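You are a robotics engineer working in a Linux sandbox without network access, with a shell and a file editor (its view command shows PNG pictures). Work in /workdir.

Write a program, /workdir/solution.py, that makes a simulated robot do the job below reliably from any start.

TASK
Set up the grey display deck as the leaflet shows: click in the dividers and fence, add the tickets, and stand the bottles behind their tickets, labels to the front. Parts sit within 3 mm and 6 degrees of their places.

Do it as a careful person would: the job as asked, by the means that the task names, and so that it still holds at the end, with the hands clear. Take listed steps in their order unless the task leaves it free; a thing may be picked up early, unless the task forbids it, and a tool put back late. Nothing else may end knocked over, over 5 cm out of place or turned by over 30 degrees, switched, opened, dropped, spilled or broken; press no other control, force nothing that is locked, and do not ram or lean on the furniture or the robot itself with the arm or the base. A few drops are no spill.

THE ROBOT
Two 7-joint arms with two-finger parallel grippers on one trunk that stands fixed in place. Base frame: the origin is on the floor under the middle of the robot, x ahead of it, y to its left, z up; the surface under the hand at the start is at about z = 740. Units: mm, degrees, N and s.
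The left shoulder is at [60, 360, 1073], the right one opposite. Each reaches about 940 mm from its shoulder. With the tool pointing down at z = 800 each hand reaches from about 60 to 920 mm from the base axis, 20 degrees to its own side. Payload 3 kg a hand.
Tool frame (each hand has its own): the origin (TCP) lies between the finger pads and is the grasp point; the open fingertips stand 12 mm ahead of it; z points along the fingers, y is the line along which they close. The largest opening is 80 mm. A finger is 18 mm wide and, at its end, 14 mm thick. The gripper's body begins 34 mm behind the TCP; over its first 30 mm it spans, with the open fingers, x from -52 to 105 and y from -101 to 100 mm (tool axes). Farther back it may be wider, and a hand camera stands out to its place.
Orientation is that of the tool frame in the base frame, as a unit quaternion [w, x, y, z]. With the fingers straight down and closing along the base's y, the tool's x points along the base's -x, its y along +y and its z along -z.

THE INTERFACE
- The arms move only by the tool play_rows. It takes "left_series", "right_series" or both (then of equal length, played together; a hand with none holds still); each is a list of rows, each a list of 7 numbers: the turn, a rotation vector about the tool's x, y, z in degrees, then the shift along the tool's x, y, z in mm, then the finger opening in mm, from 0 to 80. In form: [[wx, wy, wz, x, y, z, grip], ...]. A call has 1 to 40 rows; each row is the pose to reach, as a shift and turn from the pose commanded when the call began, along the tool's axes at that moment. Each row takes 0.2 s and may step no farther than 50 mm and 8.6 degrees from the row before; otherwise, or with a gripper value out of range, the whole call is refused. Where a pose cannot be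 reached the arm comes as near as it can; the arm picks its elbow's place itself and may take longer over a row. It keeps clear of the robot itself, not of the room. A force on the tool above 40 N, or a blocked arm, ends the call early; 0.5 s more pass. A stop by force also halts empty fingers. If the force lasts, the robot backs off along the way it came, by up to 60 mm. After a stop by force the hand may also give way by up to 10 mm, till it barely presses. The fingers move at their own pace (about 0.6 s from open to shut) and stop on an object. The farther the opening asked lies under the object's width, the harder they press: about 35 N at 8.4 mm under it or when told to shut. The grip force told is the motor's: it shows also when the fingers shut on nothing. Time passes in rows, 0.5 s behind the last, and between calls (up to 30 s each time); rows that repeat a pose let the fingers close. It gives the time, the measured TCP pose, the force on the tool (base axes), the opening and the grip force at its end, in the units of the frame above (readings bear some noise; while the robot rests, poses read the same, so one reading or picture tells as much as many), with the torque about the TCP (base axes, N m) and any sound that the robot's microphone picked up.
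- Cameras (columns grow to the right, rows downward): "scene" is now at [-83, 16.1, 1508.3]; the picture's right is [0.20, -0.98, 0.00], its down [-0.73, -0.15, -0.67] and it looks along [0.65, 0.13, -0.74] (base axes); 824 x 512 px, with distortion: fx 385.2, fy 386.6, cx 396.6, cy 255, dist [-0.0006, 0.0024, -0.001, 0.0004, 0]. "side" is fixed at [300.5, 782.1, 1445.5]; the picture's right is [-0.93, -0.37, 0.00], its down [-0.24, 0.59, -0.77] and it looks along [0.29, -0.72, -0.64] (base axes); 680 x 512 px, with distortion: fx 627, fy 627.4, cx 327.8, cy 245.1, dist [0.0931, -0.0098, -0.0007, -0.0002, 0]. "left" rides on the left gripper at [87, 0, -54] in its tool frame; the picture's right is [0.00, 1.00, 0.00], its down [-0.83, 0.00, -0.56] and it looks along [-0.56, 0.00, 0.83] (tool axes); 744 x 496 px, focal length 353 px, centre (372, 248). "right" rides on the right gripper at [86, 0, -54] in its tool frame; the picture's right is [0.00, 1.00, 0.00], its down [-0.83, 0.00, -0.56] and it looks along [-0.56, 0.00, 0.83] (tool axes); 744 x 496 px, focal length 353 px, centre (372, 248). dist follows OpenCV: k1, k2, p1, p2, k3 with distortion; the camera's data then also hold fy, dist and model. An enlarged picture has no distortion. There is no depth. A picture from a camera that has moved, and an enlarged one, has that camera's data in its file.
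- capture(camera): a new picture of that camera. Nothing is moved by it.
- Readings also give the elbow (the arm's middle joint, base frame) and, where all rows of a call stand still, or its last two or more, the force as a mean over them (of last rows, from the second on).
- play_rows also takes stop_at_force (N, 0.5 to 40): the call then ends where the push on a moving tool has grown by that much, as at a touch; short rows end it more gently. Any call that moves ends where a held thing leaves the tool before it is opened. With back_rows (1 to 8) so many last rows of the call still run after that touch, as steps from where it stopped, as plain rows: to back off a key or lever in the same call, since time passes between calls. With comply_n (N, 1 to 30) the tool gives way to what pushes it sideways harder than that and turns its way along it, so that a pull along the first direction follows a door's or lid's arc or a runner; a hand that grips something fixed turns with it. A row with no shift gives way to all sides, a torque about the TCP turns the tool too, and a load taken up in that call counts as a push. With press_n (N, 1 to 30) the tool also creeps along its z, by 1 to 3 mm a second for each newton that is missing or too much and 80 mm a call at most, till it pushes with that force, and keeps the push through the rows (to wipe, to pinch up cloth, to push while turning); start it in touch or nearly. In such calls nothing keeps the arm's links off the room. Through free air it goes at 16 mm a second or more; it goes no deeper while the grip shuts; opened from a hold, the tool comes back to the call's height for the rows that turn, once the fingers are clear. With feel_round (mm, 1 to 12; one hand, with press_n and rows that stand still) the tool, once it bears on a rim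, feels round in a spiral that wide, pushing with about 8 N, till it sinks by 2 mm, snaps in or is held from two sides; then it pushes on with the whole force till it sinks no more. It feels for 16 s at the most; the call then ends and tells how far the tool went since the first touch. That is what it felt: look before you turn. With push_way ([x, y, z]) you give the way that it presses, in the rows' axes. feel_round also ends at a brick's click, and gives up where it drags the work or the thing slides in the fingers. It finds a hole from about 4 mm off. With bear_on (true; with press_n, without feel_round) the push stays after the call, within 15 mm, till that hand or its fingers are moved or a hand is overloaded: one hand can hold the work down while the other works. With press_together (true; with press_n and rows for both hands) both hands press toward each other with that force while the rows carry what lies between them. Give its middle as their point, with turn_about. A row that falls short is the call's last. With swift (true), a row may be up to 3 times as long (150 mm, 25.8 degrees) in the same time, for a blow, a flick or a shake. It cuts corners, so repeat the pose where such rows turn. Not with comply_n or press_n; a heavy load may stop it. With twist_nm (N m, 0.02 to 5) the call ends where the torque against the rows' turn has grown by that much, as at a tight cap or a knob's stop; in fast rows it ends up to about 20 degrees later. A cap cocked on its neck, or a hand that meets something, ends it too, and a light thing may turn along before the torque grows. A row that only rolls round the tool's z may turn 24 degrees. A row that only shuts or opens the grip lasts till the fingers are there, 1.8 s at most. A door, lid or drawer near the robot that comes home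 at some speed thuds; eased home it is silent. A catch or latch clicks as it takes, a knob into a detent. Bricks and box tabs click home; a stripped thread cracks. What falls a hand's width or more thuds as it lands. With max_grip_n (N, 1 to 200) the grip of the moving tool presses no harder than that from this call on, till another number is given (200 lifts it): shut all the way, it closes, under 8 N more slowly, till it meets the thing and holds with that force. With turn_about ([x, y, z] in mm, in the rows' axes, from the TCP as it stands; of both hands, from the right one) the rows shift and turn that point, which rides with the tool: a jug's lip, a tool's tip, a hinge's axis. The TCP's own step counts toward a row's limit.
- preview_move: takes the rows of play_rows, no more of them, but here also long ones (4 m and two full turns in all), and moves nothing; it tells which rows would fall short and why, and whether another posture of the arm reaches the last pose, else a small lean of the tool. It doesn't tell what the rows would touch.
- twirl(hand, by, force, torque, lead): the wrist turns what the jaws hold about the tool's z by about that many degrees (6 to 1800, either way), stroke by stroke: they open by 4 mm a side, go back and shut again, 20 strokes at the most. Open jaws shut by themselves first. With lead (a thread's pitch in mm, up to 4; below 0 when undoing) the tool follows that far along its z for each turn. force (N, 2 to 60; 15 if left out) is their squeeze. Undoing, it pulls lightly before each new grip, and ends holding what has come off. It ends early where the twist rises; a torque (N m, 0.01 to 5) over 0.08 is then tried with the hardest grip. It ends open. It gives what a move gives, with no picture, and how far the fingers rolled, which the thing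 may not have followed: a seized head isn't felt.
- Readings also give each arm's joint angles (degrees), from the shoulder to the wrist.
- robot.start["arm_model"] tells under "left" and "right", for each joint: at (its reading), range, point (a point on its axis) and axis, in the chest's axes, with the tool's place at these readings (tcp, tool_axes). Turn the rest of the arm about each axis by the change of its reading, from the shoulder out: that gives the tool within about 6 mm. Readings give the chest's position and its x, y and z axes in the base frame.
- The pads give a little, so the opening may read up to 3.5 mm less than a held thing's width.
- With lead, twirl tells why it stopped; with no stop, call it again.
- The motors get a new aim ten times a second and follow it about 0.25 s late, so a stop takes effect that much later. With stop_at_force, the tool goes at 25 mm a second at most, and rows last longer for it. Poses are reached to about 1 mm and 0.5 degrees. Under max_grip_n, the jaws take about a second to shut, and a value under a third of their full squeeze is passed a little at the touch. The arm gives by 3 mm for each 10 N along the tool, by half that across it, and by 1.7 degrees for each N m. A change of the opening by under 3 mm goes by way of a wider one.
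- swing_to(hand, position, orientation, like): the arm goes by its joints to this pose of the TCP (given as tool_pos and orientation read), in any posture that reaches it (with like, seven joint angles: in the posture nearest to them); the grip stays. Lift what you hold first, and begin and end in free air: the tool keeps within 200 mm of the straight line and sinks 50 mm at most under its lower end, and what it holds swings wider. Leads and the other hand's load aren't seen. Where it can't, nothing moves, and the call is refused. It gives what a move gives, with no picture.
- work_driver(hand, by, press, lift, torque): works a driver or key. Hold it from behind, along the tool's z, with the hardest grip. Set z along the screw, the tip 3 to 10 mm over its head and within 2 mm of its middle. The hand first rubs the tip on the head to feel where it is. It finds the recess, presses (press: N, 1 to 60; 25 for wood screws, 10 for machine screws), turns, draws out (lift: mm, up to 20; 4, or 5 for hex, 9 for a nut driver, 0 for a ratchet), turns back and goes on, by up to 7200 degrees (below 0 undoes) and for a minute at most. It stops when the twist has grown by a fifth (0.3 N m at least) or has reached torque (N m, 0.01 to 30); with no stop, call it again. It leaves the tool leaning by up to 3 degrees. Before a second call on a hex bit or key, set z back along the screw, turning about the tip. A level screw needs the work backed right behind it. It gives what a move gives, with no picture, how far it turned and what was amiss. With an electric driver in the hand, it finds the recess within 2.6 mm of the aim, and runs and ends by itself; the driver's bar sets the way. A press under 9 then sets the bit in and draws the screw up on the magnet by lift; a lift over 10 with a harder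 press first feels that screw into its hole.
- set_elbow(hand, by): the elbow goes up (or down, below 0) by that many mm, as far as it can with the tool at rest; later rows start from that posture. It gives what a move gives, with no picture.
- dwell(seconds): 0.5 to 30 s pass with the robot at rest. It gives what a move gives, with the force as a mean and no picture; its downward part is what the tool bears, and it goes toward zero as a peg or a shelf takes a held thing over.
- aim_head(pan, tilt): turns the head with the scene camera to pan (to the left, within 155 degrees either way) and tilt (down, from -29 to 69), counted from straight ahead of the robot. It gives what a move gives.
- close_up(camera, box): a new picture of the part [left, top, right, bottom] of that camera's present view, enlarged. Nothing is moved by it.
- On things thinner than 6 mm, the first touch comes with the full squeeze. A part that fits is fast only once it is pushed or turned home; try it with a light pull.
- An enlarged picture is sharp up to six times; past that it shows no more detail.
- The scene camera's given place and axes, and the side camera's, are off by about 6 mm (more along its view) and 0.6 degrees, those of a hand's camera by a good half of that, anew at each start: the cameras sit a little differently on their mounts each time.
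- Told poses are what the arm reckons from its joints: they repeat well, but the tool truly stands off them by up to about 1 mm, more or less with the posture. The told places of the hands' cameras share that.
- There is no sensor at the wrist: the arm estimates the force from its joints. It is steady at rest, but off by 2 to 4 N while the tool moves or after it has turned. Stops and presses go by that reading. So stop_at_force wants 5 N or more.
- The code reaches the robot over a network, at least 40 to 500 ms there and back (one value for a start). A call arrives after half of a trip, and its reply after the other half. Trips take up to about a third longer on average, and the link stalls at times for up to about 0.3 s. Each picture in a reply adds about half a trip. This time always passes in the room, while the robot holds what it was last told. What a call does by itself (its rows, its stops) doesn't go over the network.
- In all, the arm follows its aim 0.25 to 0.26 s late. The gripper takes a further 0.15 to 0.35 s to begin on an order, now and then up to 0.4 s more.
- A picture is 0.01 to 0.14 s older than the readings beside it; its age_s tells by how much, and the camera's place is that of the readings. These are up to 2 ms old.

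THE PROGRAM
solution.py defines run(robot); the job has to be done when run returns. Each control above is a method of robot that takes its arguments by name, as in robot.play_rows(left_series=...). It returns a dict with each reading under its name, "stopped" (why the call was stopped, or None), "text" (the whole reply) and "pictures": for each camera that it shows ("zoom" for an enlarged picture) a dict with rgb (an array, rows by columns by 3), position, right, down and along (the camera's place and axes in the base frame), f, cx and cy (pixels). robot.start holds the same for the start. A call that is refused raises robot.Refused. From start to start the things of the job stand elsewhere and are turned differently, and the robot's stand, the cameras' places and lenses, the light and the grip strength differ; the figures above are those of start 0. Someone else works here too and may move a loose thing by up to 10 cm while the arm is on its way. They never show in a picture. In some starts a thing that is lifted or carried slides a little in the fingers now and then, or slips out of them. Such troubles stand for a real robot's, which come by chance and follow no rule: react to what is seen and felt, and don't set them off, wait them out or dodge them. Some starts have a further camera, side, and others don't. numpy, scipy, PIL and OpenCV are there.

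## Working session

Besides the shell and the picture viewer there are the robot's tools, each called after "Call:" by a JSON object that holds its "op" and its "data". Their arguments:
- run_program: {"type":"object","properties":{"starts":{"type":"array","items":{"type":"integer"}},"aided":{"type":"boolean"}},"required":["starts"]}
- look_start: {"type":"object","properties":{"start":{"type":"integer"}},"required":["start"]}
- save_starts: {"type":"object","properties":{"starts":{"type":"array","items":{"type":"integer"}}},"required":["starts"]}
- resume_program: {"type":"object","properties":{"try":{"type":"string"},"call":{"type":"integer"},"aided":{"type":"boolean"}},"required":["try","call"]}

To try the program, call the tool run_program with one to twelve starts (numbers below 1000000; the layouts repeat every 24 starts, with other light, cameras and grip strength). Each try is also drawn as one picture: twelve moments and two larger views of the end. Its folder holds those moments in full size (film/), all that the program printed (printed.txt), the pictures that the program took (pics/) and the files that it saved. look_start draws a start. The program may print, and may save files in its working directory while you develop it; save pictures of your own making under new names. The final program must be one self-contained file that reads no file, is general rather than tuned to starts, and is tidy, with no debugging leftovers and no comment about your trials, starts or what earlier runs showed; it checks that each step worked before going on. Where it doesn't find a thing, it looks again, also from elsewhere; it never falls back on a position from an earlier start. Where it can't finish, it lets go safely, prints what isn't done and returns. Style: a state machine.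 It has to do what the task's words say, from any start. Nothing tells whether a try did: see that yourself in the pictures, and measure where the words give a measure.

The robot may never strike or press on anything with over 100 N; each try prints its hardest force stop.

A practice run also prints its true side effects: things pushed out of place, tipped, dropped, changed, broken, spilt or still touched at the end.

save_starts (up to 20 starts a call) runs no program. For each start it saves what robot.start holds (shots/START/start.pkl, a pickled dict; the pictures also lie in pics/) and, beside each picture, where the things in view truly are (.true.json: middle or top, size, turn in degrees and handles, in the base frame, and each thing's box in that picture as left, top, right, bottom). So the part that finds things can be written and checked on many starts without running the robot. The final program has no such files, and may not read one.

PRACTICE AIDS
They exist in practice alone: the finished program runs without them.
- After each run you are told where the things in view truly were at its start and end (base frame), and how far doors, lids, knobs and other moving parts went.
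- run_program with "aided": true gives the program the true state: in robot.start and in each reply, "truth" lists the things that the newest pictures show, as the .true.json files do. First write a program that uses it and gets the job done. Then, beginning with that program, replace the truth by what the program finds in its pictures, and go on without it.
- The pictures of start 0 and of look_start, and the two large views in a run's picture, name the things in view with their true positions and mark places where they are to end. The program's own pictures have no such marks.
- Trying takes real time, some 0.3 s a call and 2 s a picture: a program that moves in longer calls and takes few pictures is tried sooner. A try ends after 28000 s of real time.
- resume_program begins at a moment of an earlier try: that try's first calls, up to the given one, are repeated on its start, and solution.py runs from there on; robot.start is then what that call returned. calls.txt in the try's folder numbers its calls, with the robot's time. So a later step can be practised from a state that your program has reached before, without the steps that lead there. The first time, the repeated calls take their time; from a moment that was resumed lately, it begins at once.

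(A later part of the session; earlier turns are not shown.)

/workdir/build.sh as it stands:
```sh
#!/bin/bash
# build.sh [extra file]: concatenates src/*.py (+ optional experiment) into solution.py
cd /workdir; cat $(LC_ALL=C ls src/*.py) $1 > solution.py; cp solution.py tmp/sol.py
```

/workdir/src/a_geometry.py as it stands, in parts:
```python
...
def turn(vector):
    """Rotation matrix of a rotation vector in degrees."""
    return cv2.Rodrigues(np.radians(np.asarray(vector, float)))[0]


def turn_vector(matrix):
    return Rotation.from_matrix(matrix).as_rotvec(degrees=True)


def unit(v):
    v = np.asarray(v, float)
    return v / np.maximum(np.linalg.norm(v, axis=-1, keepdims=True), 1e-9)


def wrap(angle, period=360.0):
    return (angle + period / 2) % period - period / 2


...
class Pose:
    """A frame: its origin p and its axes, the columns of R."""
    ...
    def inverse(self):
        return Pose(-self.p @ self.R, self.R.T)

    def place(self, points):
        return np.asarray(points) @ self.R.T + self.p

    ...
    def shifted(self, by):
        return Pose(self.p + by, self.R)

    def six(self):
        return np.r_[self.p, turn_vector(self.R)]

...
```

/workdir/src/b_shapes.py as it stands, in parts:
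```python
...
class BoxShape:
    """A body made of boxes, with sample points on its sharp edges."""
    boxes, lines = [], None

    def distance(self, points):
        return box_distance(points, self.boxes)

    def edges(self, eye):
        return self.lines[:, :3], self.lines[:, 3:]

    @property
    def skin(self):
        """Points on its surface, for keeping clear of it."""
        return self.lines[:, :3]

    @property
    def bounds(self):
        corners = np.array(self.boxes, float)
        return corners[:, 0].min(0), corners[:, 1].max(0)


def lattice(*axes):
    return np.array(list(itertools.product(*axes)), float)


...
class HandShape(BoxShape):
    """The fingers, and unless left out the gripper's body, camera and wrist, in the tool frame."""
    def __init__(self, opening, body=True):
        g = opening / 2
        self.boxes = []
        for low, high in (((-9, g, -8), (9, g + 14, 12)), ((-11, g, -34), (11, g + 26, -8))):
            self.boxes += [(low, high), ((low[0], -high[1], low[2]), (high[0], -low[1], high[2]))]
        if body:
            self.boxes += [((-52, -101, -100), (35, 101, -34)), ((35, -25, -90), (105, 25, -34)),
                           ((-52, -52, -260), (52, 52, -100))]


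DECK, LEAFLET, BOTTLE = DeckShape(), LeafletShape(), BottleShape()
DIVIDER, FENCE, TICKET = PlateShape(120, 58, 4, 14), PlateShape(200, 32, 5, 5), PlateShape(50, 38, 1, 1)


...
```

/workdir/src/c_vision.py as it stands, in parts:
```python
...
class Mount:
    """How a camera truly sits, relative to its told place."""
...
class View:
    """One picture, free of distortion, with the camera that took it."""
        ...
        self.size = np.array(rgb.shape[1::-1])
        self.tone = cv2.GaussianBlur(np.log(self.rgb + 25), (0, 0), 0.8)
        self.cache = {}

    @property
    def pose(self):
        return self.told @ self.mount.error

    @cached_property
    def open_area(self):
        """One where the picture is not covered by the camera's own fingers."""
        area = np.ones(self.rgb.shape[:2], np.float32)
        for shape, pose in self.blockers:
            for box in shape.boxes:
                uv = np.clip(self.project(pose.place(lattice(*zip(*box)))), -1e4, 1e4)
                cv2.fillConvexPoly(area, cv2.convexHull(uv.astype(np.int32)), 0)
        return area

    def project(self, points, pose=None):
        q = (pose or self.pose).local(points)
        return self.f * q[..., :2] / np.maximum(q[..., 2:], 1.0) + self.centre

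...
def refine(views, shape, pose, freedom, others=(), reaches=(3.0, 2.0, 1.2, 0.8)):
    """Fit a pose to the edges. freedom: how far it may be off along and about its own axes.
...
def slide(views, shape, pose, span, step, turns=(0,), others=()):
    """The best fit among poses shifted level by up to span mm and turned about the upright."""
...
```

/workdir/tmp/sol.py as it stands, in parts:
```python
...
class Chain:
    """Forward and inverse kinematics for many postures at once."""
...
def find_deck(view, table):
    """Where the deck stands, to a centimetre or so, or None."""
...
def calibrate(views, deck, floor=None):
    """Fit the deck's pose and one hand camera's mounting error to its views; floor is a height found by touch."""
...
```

```bash
cd /workdir; cat > src/dd_world.py <<'E'
# ----------------------------------------------------------------------------
# What is known about the table
# ----------------------------------------------------------------------------

class Trouble(Exception):
    """A step did not work out."""


@dataclass(eq=False)
class Thing:
    name: str
    shape: object
    pose: Pose


class World:
    def __init__(self, table):
        self.table, self.deck, self.leaflet = table, None, None
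        self.loose, self.placed = [], []

    def bodies(self, without=None):
        """Each known obstacle as (shape, pose)."""
        fixed = [(shape, pose) for shape, pose in ((DECK, self.deck), (LEAFLET, self.leaflet)) if pose]
        return fixed + [(t.shape, t.pose) for t in self.loose + self.placed if t is not without]

    def obstacles(self, without=None):
        return Obstacles(self.table, self.bodies(without))


class Obstacles:
    def __init__(self, table, bodies):
        self.table = table
        self.points = np.vstack([np.zeros((0, 3))] + [pose.place(shape.skin) for shape, pose in bodies])

    def distance(self, shape, pose):
        """From a shape to the nearest obstacle, up to 40 mm."""
        low, high = shape.bounds
        local = pose.local(self.points)
        return shape.distance(local[((local > low - 40) & (local < high + 40)).all(1)]).min(initial=40.0)

    def height(self, shape, pose):
        """Of a shape's lowest point over the table."""
        return pose.place(shape.skin)[:, 2].min() - self.table

    def room(self, shape, pose):
        return min(self.distance(shape, pose), self.height(shape, pose))

    def room_for_arm(self, chain, q):
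        balls = chain.balls(q)
        nearest = np.linalg.norm(self.points[:, None] - balls, axis=2).min(initial=500)
        return min(nearest, balls[:, 2].min() - self.table) - 68


E
python3 - <<'E'
s=open('src/b_shapes.py').read()
s=s.replace('''                           ((-52, -52, -260), (52, 52, -100))]
''','''                           ((-52, -52, -260), (52, 52, -100))]

    @cached_property
    def skin(self):
        return np.vstack([lattice(*zip(*box)) for box in self.boxes])
''').replace("    @property\n    def skin","    @cached_property\n    def skin").replace("    @property\n    def bounds","    @cached_property\n    def bounds")
open('src/b_shapes.py','w').write(s)
E
cat > src/e_arm.py <<'E'
# ----------------------------------------------------------------------------
# Cameras and arms
# ----------------------------------------------------------------------------

DOWN = np.diag([-1.0, 1.0, -1.0])     # fingers straight down, camera on the robot's side


def pointing_down(position, yaw=0.0, tilt=0.0):
    """A tool pose; a positive tilt swings the fingers away from the camera's side."""
    return Pose(position, turn(Z * yaw) @ turn(-Y * tilt) @ DOWN)


def yaw_and_tilt(R):
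    """Splits tool axes into a turn about the upright and a tilt vector that is applied before it."""
    x, y, z, w = Rotation.from_matrix(R @ DOWN).as_quat()
    yaw = 2 * np.degrees(np.arctan2(z, w))
    return yaw, turn_vector(turn(-Z * yaw) @ R @ DOWN)


def between(a, b, share):
    return Pose(a.p + share * (b.p - a.p), a.R @ turn(share * turn_vector(a.R.T @ b.R)))


def steps_between(a, b, step_mm, step_deg):
    return max(np.linalg.norm(b.p - a.p) / step_mm, np.linalg.norm(turn_vector(a.R.T @ b.R)) / step_deg, 1e-6)


def paced(path, step_mm, step_deg):
    """Poses along a path of waypoints, starting and ending gently, no farther apart than the steps."""
    marks = np.cumsum([0] + [steps_between(a, b, step_mm, step_deg) for a, b in zip(path, path[1:])])
    count, speeds = 0, np.zeros(0)
    while speeds.sum() < marks[-1]:
        count += 1
        speeds = np.minimum(0.34 * np.minimum(np.arange(count, 0, -1), np.arange(1, count + 1)), 1)
    poses = []
    for s in np.cumsum(speeds) * marks[-1] / speeds.sum():
        i = min(np.searchsorted(marks, s), len(path) - 1)
        poses.append(between(path[i - 1], path[i], (s - marks[i - 1]) / (marks[i] - marks[i - 1])))
    return poses


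class Link:
    """The robot, with its newest readings."""

    def __init__(self, robot):
        self.robot, self.readings = robot, dict(robot.start)

    def __call__(self, control, **arguments):
        reply = getattr(self.robot, control)(**arguments)
        self.readings.update(reply)
        return reply


class Camera:
    def __init__(self, link, name, picture):
        self.link, self.name, self.mount = link, name, Mount()
        self.lens = View(picture, self.mount)

    def look(self, points=None, eye=None, blockers=()):
        """A new picture, enlarged to just show these points if any are given."""
        if points is None:
            return View(self.link("capture", camera=self.name)["pictures"][self.name], self.mount, blockers)
        size = self.lens.size
        uv = np.clip(self.lens.project(points, eye), 0, size)
        half = np.clip((np.ptp(uv, axis=0) / size).max(), 1 / 5.5, 0.98) * size / 2
        middle = np.clip((uv.min(0) + uv.max(0)) / 2, half, size - half)
        box = [int(round(v)) for v in (*(middle - half), *(middle + half))]
        return View(self.link("close_up", camera=self.name, box=box)["pictures"]["zoom"], self.mount, blockers)


class Arm:
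    def __init__(self, link, world, side):
        self.link, self.world, self.side = link, world, side
        self.sign = 1 if side == "left" else -1
        start = link.readings
        chest = Pose(start["chest position"], np.transpose(start["chest axes"]))
        self.chain = Chain(start["arm_model"][side], chest)
        self.camera = Camera(link, side, start["pictures"][side])
        self.bracket = self.pose.inverse() @ self.camera.lens.told     # the camera's told place on the tool
        self.opening = 80.0
        self.held, self.hold = None, None     # the thing in the fingers, and its pose in the tool frame

    def reading(self, name):
        return np.array(self.link.readings[f"{self.side}_{name}"], float)

    @property
    def pose(self):
        w, *xyz = self.reading("orientation")
        return Pose(self.reading("tool_pos"), Rotation.from_quat([*xyz, w]).as_matrix())

    @property
    def gap(self):
        return float(self.reading("finger_gap"))

    def look(self, points=None):
        eye = self.pose @ self.bracket @ self.camera.mount.error
        return self.camera.look(points, eye, [(HandShape(self.gap, body=False), self.pose)])

    def play(self, steps, **options):
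        """Play poses given relative to the tool as it stands."""
        rows = [[*map(float, turn_vector(s.R)), *map(float, s.p), self.opening] for s in steps]
        return self.link("play_rows", **{f"{self.side}_series": rows}, **options)

    def move(self, *legs, step_mm=45.0, step_deg=8.0, **options):
        """Go along legs, each a pose or a list of waypoints; gives the reply of the last call."""
        poses = [self.pose]
        for leg in legs:
            poses += paced([poses[-1], *(leg if isinstance(leg, list) else [leg])], step_mm, step_deg)
        for i in range(0, len(poses) - 1, 40):
            reply = self.play([poses[i].inverse() @ p for p in poses[i + 1:i + 41]], **options)
            if reply["stopped"]:
                break
        return reply

    def grip(self, opening, **options):
        self.opening = float(opening)
        return self.play([Pose()], **options)

    def swing(self, pose, like):
        x, y, z, w = Rotation.from_matrix(pose.R).as_quat().tolist()
        return self.link("swing_to", hand=self.side, position=pose.p.tolist(), orientation=[w, x, y, z],
                         like=like.tolist())

    def at(self, pose):
        return steps_between(self.pose, pose, 3.0, 2.0) < 1

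    def crossing(self, goal, posture):
        """The lowest level way from over here to over the goal that clears everything."""
        start, obstacles = self.pose, self.world.obstacles(without=self.held)
        (yaw, tilt), (goal_yaw, goal_tilt) = yaw_and_tilt(start.R), yaw_and_tilt(goal.R)
        roll = self.chain.roll_sign * (self.reading("joint angles")[6] - posture[6])
        by = roll + wrap(goal_yaw - yaw - roll)
        count = 2 + int(max(np.linalg.norm(goal.p - start.p) / 20, abs(by) / 8, np.linalg.norm(goal_tilt - tilt) / 8))
        way = [Pose(start.p + s * (goal.p - start.p),
                    turn(Z * (yaw + s * by)) @ turn(tilt + s * (goal_tilt - tilt)) @ DOWN)
               for s in np.linspace(0, 1, count)]
        parts = [(HandShape(max(self.gap, self.opening)), Pose())]
        parts += [(self.held.shape, self.hold)] if self.held else []
        for height in np.arange(max(start.p[2], goal.p[2]), self.world.table + 520, 12):
            way = [Pose((*pose.p[:2], height), pose.R) for pose in way]
            if all(obstacles.height(shape, pose @ on) > 40 and obstacles.distance(shape, pose @ on) > 15
                   for pose in way for shape, on in parts):
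                return way
        raise Trouble("there is no clear way for the hand")

    def travel(self, goal):
        """Go up, across and down to the goal."""
        (posture,), (strain,) = self.chain.inverse([goal])
        if not np.isfinite(strain):
            raise Trouble(f"the {self.side} hand cannot reach there")
        way = self.crossing(goal, posture)
        pace = {"step_mm": 36.0, "step_deg": 8.0} if self.held else {"step_mm": 48.0, "step_deg": 8.3}
        reply = self.move(way[0], way[1:], goal, **pace)
        if reply["stopped"] or not self.at(goal):
            print("TRAVEL", self.side, reply["stopped"], goal.six(), self.pose.six(), posture, self.reading("joint angles"))

    def park(self):
        """Out to its own side, where it hides nothing from the head."""
        goal = pointing_down((370, 540 * self.sign, self.world.table + 370), -20 * self.sign)
        if not self.at(goal):
            self.travel(goal)

    def vantage(self, target, distance, yaws, above_axis=13.0):
        """An easy pose from which the camera has the target a little above the middle of its picture."""
        sight = self.bracket.R @ turn(X * above_axis) @ Z
        options = []
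        for (rank, yaw), tilt, pull in itertools.product(enumerate(yaws), (0, 10, -10, 20, -20, 30), (0, 40, 80)):
            R = pointing_down(target, yaw, tilt).R
            inward = unit((self.chain.points[0] - target) * (1, 1, 0))
            options.append((0.3 * rank + abs(tilt) / 15 + pull / 30,
                            Pose(target + pull * inward - R @ (distance * sight + self.bracket.p), R)))
        postures, strains = self.chain.inverse([pose for _, pose in options])
        obstacles, hand = self.world.obstacles(), HandShape(max(self.gap, self.opening))
        costs = strains + [cost for cost, _ in options]
        for i in np.argsort(costs)[:np.isfinite(costs).sum()]:
            if obstacles.room(hand, options[i][1]) > 25 and obstacles.room_for_arm(self.chain, postures[i]) > 20:
                return options[i][1]
        return None


E
cat > tmp/exp2.py <<'E'
def run(robot):
    np.set_printoptions(suppress=True,precision=2,linewidth=150)
    link=Link(robot); world=World(740.); L,R=Arm(link,world,'left'),Arm(link,world,'right')
    L.park(); R.park()
    head=Camera(link,'scene',robot.start['pictures']['scene'])
    deck=find_deck(head.look(),740)
    views=[head.look(deck.place(lattice((-260,330),ys,(-18,40)))) for ys in ((-130,520),(-520,130))]
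    p=slide(views,DECK,deck,16,2,range(-6,7))[0]
    deck,q=refine(views,DECK,p,(5,5,0,0,0,2)); print(deck.six(),q)
    world.deck=deck; world.leaflet=deck@Pose((231,0,-18))
    for arm in (R,L):
        views=[]
        for yaw,d in ((-40,400),(30,330),(100,400),(170,330)):
            arm.travel(arm.vantage(deck.place((85,0,0)),d,[-arm.sign*yaw]))
            views.append(arm.look())
        d=calibrate(views,deck); print(arm.side,d.six(),arm.camera.mount.error.six())
        arm.opening=0.
        spot=d.place((27.5,0,12))
        yaw=-arm.sign*20
        for tilt in (0,10,20):
            if np.isfinite(arm.chain.inverse([pointing_down(spot,yaw,tilt)])[1][0]): break
        arm.travel(pointing_down(spot+Z*60,yaw,tilt))
        arm.move(pointing_down(spot+Z*8,yaw,tilt),step_mm=20)
        r=arm.play([Pose()]*7,press_n=6)
        z=arm.pose.place(HandShape(0).skin)[:,2].min()
        print('touch',tilt,arm.pose.p,z,arm.reading('force'),r['stopped'])
        d=calibrate(views,deck,z); print(arm.side,d.six(),arm.camera.mount.error.six())
        arm.move(arm.pose.shifted(Z*60)); arm.opening=80.
        arm.travel(arm.vantage(deck.place((60,260*arm.sign,0)),420,[0])); arm.look()
        arm.park()
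E
./build.sh tmp/exp2.py
```

```text
(no output)
```

Call:
{"op": "run_program", "data": {"starts": [10,14]}}

```text
start 10: the program ran to its end; ended at 83 s after 35 calls; force stops 0; side effects: none; picture: runs/008_start10/film.png
truly, at the start (base frame, mm): pine price ticket middle [590.0, -76.0, 759.0], turned -65.0 degrees; small pine disinfectant bottle middle [681.0, 143.0, 762.0], turned -89.0 degrees; small pine disinfectant bottle middle [668.0, 315.0, 763.0], turned -92.0 degrees; whitener price ticket middle [595.0, -149.0, 759.0], turned -104.0 degrees; small fabric whitener bottle middle [682.0, 222.0, 762.0], turned -97.0 degrees; small fabric whitener bottle middle [511.0, -159.0, 762.0], turned -174.0 degrees; rose price ticket middle [554.0, 1.0, 759.0], turned -161.0 degrees; small rose floor cleaner bottle middle [900.0, 261.0, 763.0], turned 169.0 degrees; small rose floor cleaner bottle middle [806.0, 151.0, 811.0], turned 42.0 degrees; lane divider middle [689.0, -218.0, 769.0], turned -114.0 degrees; lane divider middle [751.0, -287.0, 769.0], turned -91.0 degrees; front fence middle [703.0, -321.0, 756.0], turned 3.0 degrees
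truly, at the end (base frame, mm): pine price ticket middle [590.0, -76.0, 759.0], turned -65.0 degrees; small pine disinfectant bottle middle [681.0, 143.0, 762.0], turned -89.0 degrees; small pine disinfectant bottle middle [668.0, 315.0, 763.0], turned -92.0 degrees; whitener price ticket middle [595.0, -149.0, 759.0], turned -104.0 degrees; small fabric whitener bottle middle [682.0, 222.0, 762.0], turned -97.0 degrees; small fabric whitener bottle middle [511.0, -159.0, 762.0], turned -174.0 degrees; rose price ticket middle [554.0, 1.0, 759.0], turned -161.0 degrees; small rose floor cleaner bottle middle [900.0, 261.0, 763.0], turned 169.0 degrees; small rose floor cleaner bottle middle [806.0, 151.0, 811.0], turned 42.0 degrees; lane divider middle [689.0, -218.0, 769.0], turned -114.0 degrees; lane divider middle [751.0, -287.0, 769.0], turned -91.0 degrees; front fence middle [703.0, -321.0, 756.0], turned 3.0 degrees; drink mix name block middle [610.0, 545.0, 756.0], turned -85.0 degrees; offer peg middle [610.0, 458.0, 752.0], turned 90.0 degrees
[634.62 -52.43 758.     0.     0.    -0.47] 0.7138228941684666
right [639.31 -49.97 754.46   0.     0.     0.11] [ 1.86  3.98  2.45  0.32 -0.24 -0.27]
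touch 0 [666.5 -49.8 770.2] 758.2 [-4.3 -1.   7. ] None
right [639.31 -49.99 758.2    0.     0.     0.12] [ 1.9   6.11 -0.63  0.33 -0.25 -0.27]
left [638.76 -50.11 759.27   0.     0.    -0.19] [ 2.27 -2.06 -1.9   0.04  0.34  0.15]
touch 0 [666.5 -49.3 772.3] 760.2530280201269 [0.8 1.1 2. ] None
left [638.71 -50.1  760.25   0.     0.    -0.19] [ 2.26 -1.6  -2.75  0.03  0.34  0.15]
TRAVEL left None [ 630.67  208.49 1095.64    0.    180.      0.  ] [ 628.6   206.7  1097.      0.18 -180.     -0.36] [  5.44   6.47   9.87 106.82  -1.21  66.82  15.7 ] [ 10.    6.1   5.4 107.   -0.8  67.   15.7]

start 14: the program ran to its end; ended at 77 s after 35 calls; force stops 3, the hardest at 42 N; side effects: none; picture: runs/008_start14/film.png
truly, at the start (base frame, mm): pine price ticket middle [591.0, 60.0, 759.0], turned 35.0 degrees; small pine disinfectant bottle middle [726.0, 231.0, 762.0], turned -88.0 degrees; small pine disinfectant bottle middle [739.0, 422.0, 763.0], turned -84.0 degrees; whitener price ticket middle [630.0, 111.0, 759.0], turned -164.0 degrees; small fabric whitener bottle middle [639.0, 331.0, 762.0], turned -92.0 degrees; small fabric whitener bottle middle [611.0, -175.0, 762.0], turned -171.0 degrees; rose price ticket middle [636.0, 152.0, 759.0], turned -172.0 degrees; small rose floor cleaner bottle middle [885.0, 386.0, 763.0], turned 172.0 degrees; small rose floor cleaner bottle middle [851.0, 249.0, 811.0], turned 41.0 degrees; lane divider middle [805.0, -114.0, 769.0], turned -85.0 degrees; lane divider middle [805.0, -183.0, 769.0], turned -106.0 degrees; front fence middle [853.0, -264.0, 756.0], turned -22.0 degrees
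truly, at the end (base frame, mm): pine price ticket middle [591.0, 60.0, 759.0], turned 35.0 degrees; small pine disinfectant bottle middle [726.0, 231.0, 762.0], turned -88.0 degrees; small pine disinfectant bottle middle [739.0, 422.0, 763.0], turned -84.0 degrees; whitener price ticket middle [630.0, 111.0, 759.0], turned -164.0 degrees; small fabric whitener bottle middle [639.0, 331.0, 762.0], turned -92.0 degrees; small fabric whitener bottle middle [611.0, -175.0, 762.0], turned -171.0 degrees; rose price ticket middle [636.0, 152.0, 759.0], turned -172.0 degrees; small rose floor cleaner bottle middle [885.0, 386.0, 763.0], turned 172.0 degrees; small rose floor cleaner bottle middle [851.0, 249.0, 811.0], turned 41.0 degrees; lane divider middle [805.0, -114.0, 769.0], turned -85.0 degrees; lane divider middle [805.0, -183.0, 769.0], turned -106.0 degrees; front fence middle [853.0, -264.0, 756.0], turned -22.0 degrees; shelf display leaflet middle [1013.0, 45.0, 873.0], turned -92.0 degrees
97192
right [688.49  50.25 757.22   0.     0.     0.01] [ 2.66  0.33 -5.07  0.06  0.19  0.15]
TRAVEL right None [ 715.99   50.26  829.22   31.26 -177.27   -0.  ] [ 719.8    61.4  1008.5   142.13  -98.34   14.77] [27.74 59.59  7.01 61.54 -7.03 59.24 14.93] [ 28.2  66.1  29.   25.6 -37.4  94.9 -71. ]
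touch 0 [716.1  49.6 770.7] 758.6286909692213 [ 0.2 -2.4  6.1] None
right [688.27  50.21 758.62   0.     0.     0.02] [ 2.69  1.13 -6.2   0.06  0.19  0.14]
TRAVEL right None [ 688.76 -201.71 1096.71    0.    180.      0.  ] [ 712.6    51.6  1088.3    31.65 -176.96   -0.18] [ 5.59 17.05  9.83 92.26 -3.03 70.94 16.01] [28.9 57.7 11.6 26.6 -9.6 96.3 13.8]
TRAVEL right None [ 370.   -540.   1110.     31.26 -177.27   -0.  ] [ 712.4    50.   1092.4    31.47 -177.11   -0.18] [-40.52 -36.19   8.94 146.67   5.63  69.27 -55.26] [28.9 57.3 11.4 26.8 -9.6 96.5 13.8]
TRAVEL left stopped in row 13 (left hand): the force on the tool passed its limit at 40 N (the readings are from after the stop); the commanded pose is now the measured one [ 735.57   20.39 1078.79   61.56 -169.14   -0.  ] [ 620.    183.   1111.8    32.86 -176.51   -0.  ] [21.66 43.98  9.42 52.37 -6.56 84.07 69.13] [126.4 -23.2 -99.1 104.4 -23.7  73.5  55. ]
TRAVEL left stopped in row 6 (left hand): the force on the tool passed its limit at 42 N (the readings are from after the stop) (hand on the other arm); the commanded pose is now the measured one [ 750.29   74.99 1013.53   46.59  173.87    0.  ] [ 659.    147.5  1110.6    -2.15  179.18   -0.9 ] [16.64 40.91  8.89 67.12 -6.09 72.39 -4.78] [138.5 -59.6 -83.7  90.9 -59.6  94.   53.8]
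TRAVEL left None [ 798.59  171.42 1063.68  132.67  111.32  -11.61] [ 793.6   173.7  1110.6   129.5   115.07  -10.95] [  5.91  45.1   10.92  53.44   2.3   81.36 -86.72] [163.6 -69.7 -87.9  43.8 -68.  102.  -64.9]
TRAVEL left None [ 768.69   58.36 1015.49 -177.77  -15.55  -15.55] [ 790.6   169.9  1109.7   132.62  112.23  -10.28] [  17.47   40.04    9.92   70.61  -13.63   62.09 -139.79] [163.3 -67.4 -92.6  45.2 -63.4 100.4 -67.4]
left [687.47  50.19 749.67   0.     0.    -0.12] [ 0.04 -4.32 -3.54 -0.07 -0.09  0.16]
TRAVEL left None [714.97  50.13 821.67  31.26 177.27   0.  ] [ 773.1   148.2  1110.    109.89  135.61   -7.87] [20.34 49.26  6.41 81.82 -6.41 49.26  8.71] [158.4 -65.3 -92.5  56.8 -62.3  96.1 -40.3]
touch 0 [ 769.8  143.2 1079.6] 1066.0861701659578 [-1.6  4.  -0.9] None
left [ 707.83   73.46 1065.73    0.      0.      0.18] [  18.24  189.02 -249.43   -0.49   -0.09   -0.21]
```

```bash
cd /workdir; ls runs
```

```text
002_start1
004_start0
005_start0
006_start0
007_start0
008_start10
008_start14
```

```bash
cd /workdir && ls -la . src tmp && cat build.sh && wc -l src/*.py
```

```text
.:
total 84
drwxr-xr-x  8 agent agent  4096 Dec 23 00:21 .
drwxr-xr-x 22 root  root   4096 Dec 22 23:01 ..
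-rwxr-xr-x  1 agent agent   185 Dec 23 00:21 build.sh
drwxr-xr-x  2 agent agent  4096 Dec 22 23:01 pics
drwxr-xr-x  9 agent agent  4096 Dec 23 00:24 runs
drwxr-xr-x 30 agent agent  4096 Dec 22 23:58 shots
-rw-r--r--  1 agent agent 41581 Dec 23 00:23 solution.py
drwxr-xr-x  2 agent agent  4096 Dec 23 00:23 src
drwxr-xr-x  3 agent agent  4096 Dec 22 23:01 start0
drwxr-xr-x  2 agent agent  4096 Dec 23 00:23 tmp

src:
total 64
drwxr-xr-x 2 agent agent 4096 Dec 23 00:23 .
drwxr-xr-x 8 agent agent 4096 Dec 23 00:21 ..
-rw-r--r-- 1 agent agent 2374 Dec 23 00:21 a_geometry.py
-rw-r--r-- 1 agent agent 8734 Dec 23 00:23 b_shapes.py
-rw-r--r-- 1 agent agent 9340 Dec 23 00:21 c_vision.py
-rw-r--r-- 1 agent agent 2507 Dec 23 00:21 cc_colours.py
-rw-r--r-- 1 agent agent 3824 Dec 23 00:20 d_kinematics.py
-rw-r--r-- 1 agent agent 1834 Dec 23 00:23 dd_world.py
-rw-r--r-- 1 agent agent 8670 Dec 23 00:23 e_arm.py
-rw-r--r-- 1 agent agent 2686 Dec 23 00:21 f_find.py

tmp:
total 13072
drwxr-xr-x 2 agent agent    4096 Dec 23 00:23 .
drwxr-xr-x 8 agent agent    4096 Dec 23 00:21 ..
-rw-r--r-- 1 agent agent     667 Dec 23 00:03 a.py
-rw-r--r-- 1 agent agent    1954 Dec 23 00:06 b.py
-rw-r--r-- 1 agent agent     924 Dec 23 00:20 c.py
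-rw-r--r-- 1 agent agent  485494 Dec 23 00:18 col.pkl
-rw-r--r-- 1 agent agent    1904 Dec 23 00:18 col.py
-rw-r--r-- 1 agent agent    1925 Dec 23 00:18 common.py
-rw-r--r-- 1 agent agent     561 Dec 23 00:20 d.py
-rw-r--r-- 1 agent agent    2409 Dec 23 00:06 deckfit.py
-rw-r--r-- 1 agent agent     413 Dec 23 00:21 e.py
-rw-r--r-- 1 agent agent    3220 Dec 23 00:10 exp1.py
-rw-r--r-- 1 agent agent    1612 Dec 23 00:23 exp2.py
-rw-r--r-- 1 agent agent    1585 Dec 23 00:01 exp_lib.py
-rw-r--r-- 1 agent agent 2291871 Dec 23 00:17 m1.png
-rw-r--r-- 1 agent agent 3085040 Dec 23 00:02 m2.png
-rw-r--r-- 1 agent agent 2299953 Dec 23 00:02 m3.png
-rw-r--r-- 1 agent agent     448 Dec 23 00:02 mont.py
-rw-r--r-- 1 agent agent     532 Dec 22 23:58 ov.py
-rw-r--r-- 1 agent agent 2564299 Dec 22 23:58 ov0.png
-rw-r--r-- 1 agent agent 2533942 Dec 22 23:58 ov1.png
-rw-r--r-- 1 agent agent   41581 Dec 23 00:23 sol.py
-rw-r--r-- 1 agent agent     532 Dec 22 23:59 tr.py
#!/bin/bash
# build.sh [extra file]: concatenates src/*.py (+ optional experiment) into solution.py
cd /workdir; cat $(LC_ALL=C ls src/*.py) $1 > solution.py; cp solution.py tmp/sol.py
   92 src/a_geometry.py
  189 src/b_shapes.py
  186 src/c_vision.py
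   48 src/cc_colours.py
   65 src/d_kinematics.py
   53 src/dd_world.py
  180 src/e_arm.py
   56 src/f_find.py
  869 total
```

```bash
cd /workdir && cat src/a_geometry.py src/b_shapes.py
```

```text
import itertools
from dataclasses import dataclass, field
from functools import cached_property

import cv2
import numpy as np
from scipy.spatial.transform import Rotation

# ----------------------------------------------------------------------------
# Geometry (mm and degrees throughout)
# ----------------------------------------------------------------------------

X, Y, Z = np.eye(3)


def turn(vector):
    """Rotation matrix of a rotation vector in degrees."""
    return cv2.Rodrigues(np.radians(np.asarray(vector, float)))[0]


def turn_vector(matrix):
    return Rotation.from_matrix(matrix).as_rotvec(degrees=True)


def unit(v):
    v = np.asarray(v, float)
    return v / np.maximum(np.linalg.norm(v, axis=-1, keepdims=True), 1e-9)


def wrap(angle, period=360.0):
    return (angle + period / 2) % period - period / 2


def heading(v):
    return float(np.degrees(np.arctan2(v[1], v[0])))


def angle_between(a, b):
    return float(np.degrees(np.arccos(np.clip(unit(a) @ unit(b), -1, 1))))


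class Pose:
    """A frame: its origin p and its axes, the columns of R."""

    def __init__(self, p=(0, 0, 0), R=np.eye(3)):
        self.p, self.R = np.array(p, float), np.array(R, float)

    @staticmethod
    def level(x, y, z, yaw=0.0):
        return Pose((x, y, z), turn(Z * yaw))

    @staticmethod
    def of(six):
        return Pose(six[:3], turn(six[3:]))

    def __matmul__(self, other):
        return Pose(self.place(other.p), self.R @ other.R)

    def inverse(self):
        return Pose(-self.p @ self.R, self.R.T)

    def place(self, points):
        return np.asarray(points) @ self.R.T + self.p

    def local(self, points):
        return (np.asarray(points) - self.p) @ self.R

    def shifted(self, by):
        return Pose(self.p + by, self.R)

    def six(self):
        return np.r_[self.p, turn_vector(self.R)]

    @property
    def yaw(self):
        return heading(self.R[:, 0])

    @property
    def lean(self):
        return angle_between(self.R[:, 2], Z)


def solve(residuals, start, rounds=4):
    """Gauss-Newton steps on a function that returns weighted residuals."""
    x = np.array(start, float)
    for _ in range(rounds):
        r = residuals(x)
        jacobian = np.column_stack([(residuals(x + 1e-3 * e) - r) / 1e-3 for e in np.eye(len(x))])
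        x -= np.linalg.lstsq(jacobian, r, rcond=None)[0]
    return x


# ----------------------------------------------------------------------------
# Shapes of the kit
# ----------------------------------------------------------------------------

def box_distance(points, boxes):
    """Signed distance to a union of boxes, each given as (low corner, high corner)."""
    best = np.inf
    for low, high in boxes:
        d = np.maximum(np.subtract(low, points), np.subtract(points, high))
        best = np.minimum(best, np.linalg.norm(np.maximum(d, 0), axis=-1) + np.minimum(d.max(-1), 0))
    return best


def trace(corners, spacing, closed=False):
    """Points along a polyline, each followed by its direction."""
    corners = np.array(corners, float)
    ends = np.roll(corners, -1, 0) if closed else corners[1:]
    rows = []
    for a, b in zip(corners, ends):
        n = max(1, round(np.linalg.norm(b - a) / spacing))
        rows += [np.r_[a + (b - a) * (i + 0.5) / n, unit(b - a)] for i in range(n)]
    return np.array(rows)


def rectangle(x0, x1, y0, y1, z, spacing):
    return trace([(x0, y0, z), (x1, y0, z), (x1, y1, z), (x0, y1, z)], spacing, closed=True)


class BoxShape:
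    """A body made of boxes, with sample points on its sharp edges."""
    boxes, lines = [], None

    def distance(self, points):
        return box_distance(points, self.boxes)

    def edges(self, eye):
        return self.lines[:, :3], self.lines[:, 3:]

    @cached_property
    def skin(self):
        """Points on its surface, for keeping clear of it."""
        return self.lines[:, :3]

    @cached_property
    def bounds(self):
        corners = np.array(self.boxes, float)
        return corners[:, 0].min(0), corners[:, 1].max(0)


def lattice(*axes):
    return np.array(list(itertools.product(*axes)), float)


class DeckShape(BoxShape):
    """Origin: middle of the front edge of the floor; x runs to the back, y to the left."""
    HEIGHT, HALF_WIDTH, DEPTH, WALL = 18.0, 112.0, 187.0, 5.6
    SIDE_START, SIDE_HEIGHT, BACK_HEIGHT = 50.4, 32.0, 52.0
    TICKET_X, FENCE_X, DIVIDER_X, LANE, PLAY = 13.0, 42.0, 116.5, 70.75, 0.5

    def __init__(self):
        w, back, wall = self.HALF_WIDTH, self.DEPTH - self.WALL, self.WALL
        self.boxes = [((0, -w, -self.HEIGHT), (self.DEPTH, w, 0)),
                      ((back, -w, 0), (self.DEPTH, w, self.BACK_HEIGHT)),
                      ((self.SIDE_START, -w, 0), (back, wall - w, self.SIDE_HEIGHT)),
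                      ((self.SIDE_START, w - wall, 0), (back, w, self.SIDE_HEIGHT))]
        slots = [(self.TICKET_X, k * self.LANE, 6, 25) for k in (-1, 0, 1)]
        slots += [(self.FENCE_X, 0, 6, 100)] + [(self.DIVIDER_X, k * self.LANE / 2, 60, 6) for k in (-1, 1)]
        lines = [rectangle(x - a - self.PLAY, x + a + self.PLAY, y - b - self.PLAY, y + b + self.PLAY, 0, 5)
                 for x, y, a, b in slots]
        lines.append(trace([(self.SIDE_START, -w, 0), (0, -w, 0), (0, w, 0), (self.SIDE_START, w, 0)], 5))
        lines += [rectangle(low[0], high[0], low[1], high[1], high[2], 8) for low, high in self.boxes[1:]]
        self.lines = np.vstack(lines)


class LeafletShape(BoxShape):
    """Origin under the middle of its lower edge; the sheet leans back, toward x."""
    WIDTH, HEIGHT, SHEET = 420.0, 299.0, Pose((0, 0, 3), turn(Y * 29.7))

    def __init__(self):
        w, h = self.WIDTH / 2, self.HEIGHT
        self.lines = trace(self.SHEET.place([(0, -w, 0), (0, w, 0), (0, w, h), (0, -w, h)]), 10, closed=True)
        self.boxes = [((0, -w, 0), (h * 0.6, w, h * 0.88))]

    def distance(self, points):
        w = self.WIDTH / 2
        return box_distance(self.SHEET.local(points), [((0, -w, 0), (3, w, self.HEIGHT))])

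    @cached_property
    def skin(self):
        w = self.WIDTH / 2
        stand = lattice(np.arange(60, 181, 20), (-w, w), np.arange(0, 81, 20))
        return np.vstack([self.SHEET.place(lattice([0], np.linspace(-w, w, 22), np.linspace(0, self.HEIGHT, 16))),
                          stand])


class PlateShape(BoxShape):
    """A thin plate on a wider foot. Origin under its middle; x runs along it, z up."""
    FOOT_WIDTH, FOOT_HEIGHT, THICKNESS = 12.0, 8.0, 4.0

    def __init__(self, length, height, back_radius, front_radius):
        self.length, self.height = length, height
        a, b, t, foot = length / 2, self.FOOT_WIDTH / 2, self.THICKNESS / 2, self.FOOT_HEIGHT
        self.boxes = [((-a, -b, 0), (a, b, foot)),
                      ((-a, -t, 0), (a - front_radius, t, height)),
                      ((-a, -t, 0), (a - 0.3 * front_radius, t, height - 0.3 * front_radius)),
                      ((-a, -t, 0), (a, t, height - front_radius))]
        arc = np.radians(np.linspace(0, 90, 6))
        outline = [(-a, foot)]
        outline += [(-a + back_radius * (1 - np.cos(s)), height - back_radius * (1 - np.sin(s))) for s in arc]
        outline += [(a - front_radius * (1 - np.sin(s)), height - front_radius * (1 - np.cos(s))) for s in arc]
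        outline += [(a, foot)]
        spacing = 2 + length / 80
        lines = [trace([(x, y, z) for x, z in outline], spacing) for y in (-t, t)]
        lines += [rectangle(-a, a, -b, b, foot, spacing)]
        lines += [trace([(x, y, 1), (x, y, foot)], spacing) for x in (-a, a) for y in (-b, b)]
        self.lines = np.vstack(lines)


class BottleShape:
    """Origin in the middle of its base, z up its axis, x toward the middle of its label."""
    RADIUS, CAP_RADIUS, CAP_START, height = 24.0, 13.7, 126.5, 142.0
    BODY = np.array([(0, 20.0), (5, 24.0), (92, 24.0), (98, 23.4), (104, 21.8), (110, 19.0),
                     (115, 15.2), (120, 10.6), (126.5, 10.6)])
    bounds = np.array([-24.0, -24, 0]), np.array([24.0, 24, 142])

    @cached_property
    def skin(self):
        z, a = lattice([0, *range(5, 127, 11), 134, 142], np.radians(np.arange(0, 360, 24))).T
        return np.column_stack([self.radius(z) * np.cos(a), self.radius(z) * np.sin(a), z])

    def radius(self, z):
        return np.where(z > self.CAP_START, self.CAP_RADIUS, np.interp(z, *self.BODY.T))

    def distance(self, points):
        z = points[..., 2]
        radial = np.hypot(points[..., 0], points[..., 1]) - self.radius(z)
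        axial = np.maximum(-z, z - self.height)
        return np.hypot(np.maximum(radial, 0), np.maximum(axial, 0)) + np.minimum(np.maximum(radial, axial), 0)

    def edges(self, eye):
        """Its contour as seen from the eye, and the rims of its cap and base."""
        z = np.r_[np.arange(7, 119, 3.0), np.arange(128.5, 141, 2.0)]
        r, slope = self.radius(z), self.radius(z + 0.5) - self.radius(z - 0.5)
        cosine = (r + slope * (eye[2] - z)) / max(np.hypot(eye[0], eye[1]), 1.0)
        z, r, slope, cosine = (a[np.abs(cosine) < 0.97] for a in (z, r, slope, cosine))
        points, ways = [], []
        for side in (-1, 1):
            a = np.arctan2(eye[1], eye[0]) + side * np.arccos(cosine)
            points.append(np.column_stack([r * np.cos(a), r * np.sin(a), z]))
            ways.append(unit(np.column_stack([slope * np.cos(a), slope * np.sin(a), np.ones_like(a)])))
        a = np.radians(np.arange(0, 360, 10))
        ring = np.column_stack([np.cos(a), np.sin(a), 0 * a])
        for radius, level, slopes in ((self.CAP_RADIUS, self.height, None), (self.CAP_RADIUS, self.CAP_START, None),
                                      (20.0, 0, (0.8, 1e3)), (self.RADIUS, 5, (0, 0.8))):
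            rim, keep = ring * radius + Z * level, np.ones(len(a), bool)
            if slopes:
                facing = [((eye - rim) * (ring - s * Z)).sum(1) > 0 for s in slopes]
                keep = facing[0] != facing[1]
            points.append(rim[keep])
            ways.append(np.cross(Z, ring)[keep])
        return np.vstack(points), np.vstack(ways)


class HandShape(BoxShape):
    """The fingers, and unless left out the gripper's body, camera and wrist, in the tool frame."""

    def __init__(self, opening, body=True):
        g = opening / 2
        self.boxes = []
        for low, high in (((-9, g, -8), (9, g + 14, 12)), ((-11, g, -34), (11, g + 26, -8))):
            self.boxes += [(low, high), ((low[0], -high[1], low[2]), (high[0], -low[1], high[2]))]
        if body:
            self.boxes += [((-52, -101, -100), (35, 101, -34)), ((35, -25, -90), (105, 25, -34)),
                           ((-52, -52, -260), (52, 52, -100))]

    @cached_property
    def skin(self):
        return np.vstack([lattice(*zip(*box)) for box in self.boxes])


DECK, LEAFLET, BOTTLE = DeckShape(), LeafletShape(), BottleShape()
DIVIDER, FENCE, TICKET = PlateShape(120, 58, 4, 14), PlateShape(200, 32, 5, 5), PlateShape(50, 38, 1, 1)


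def corners(shape, pose, margin=0.0):
    low, high = shape.bounds
    return pose.place(lattice(*zip(low - margin, high + margin)))
```

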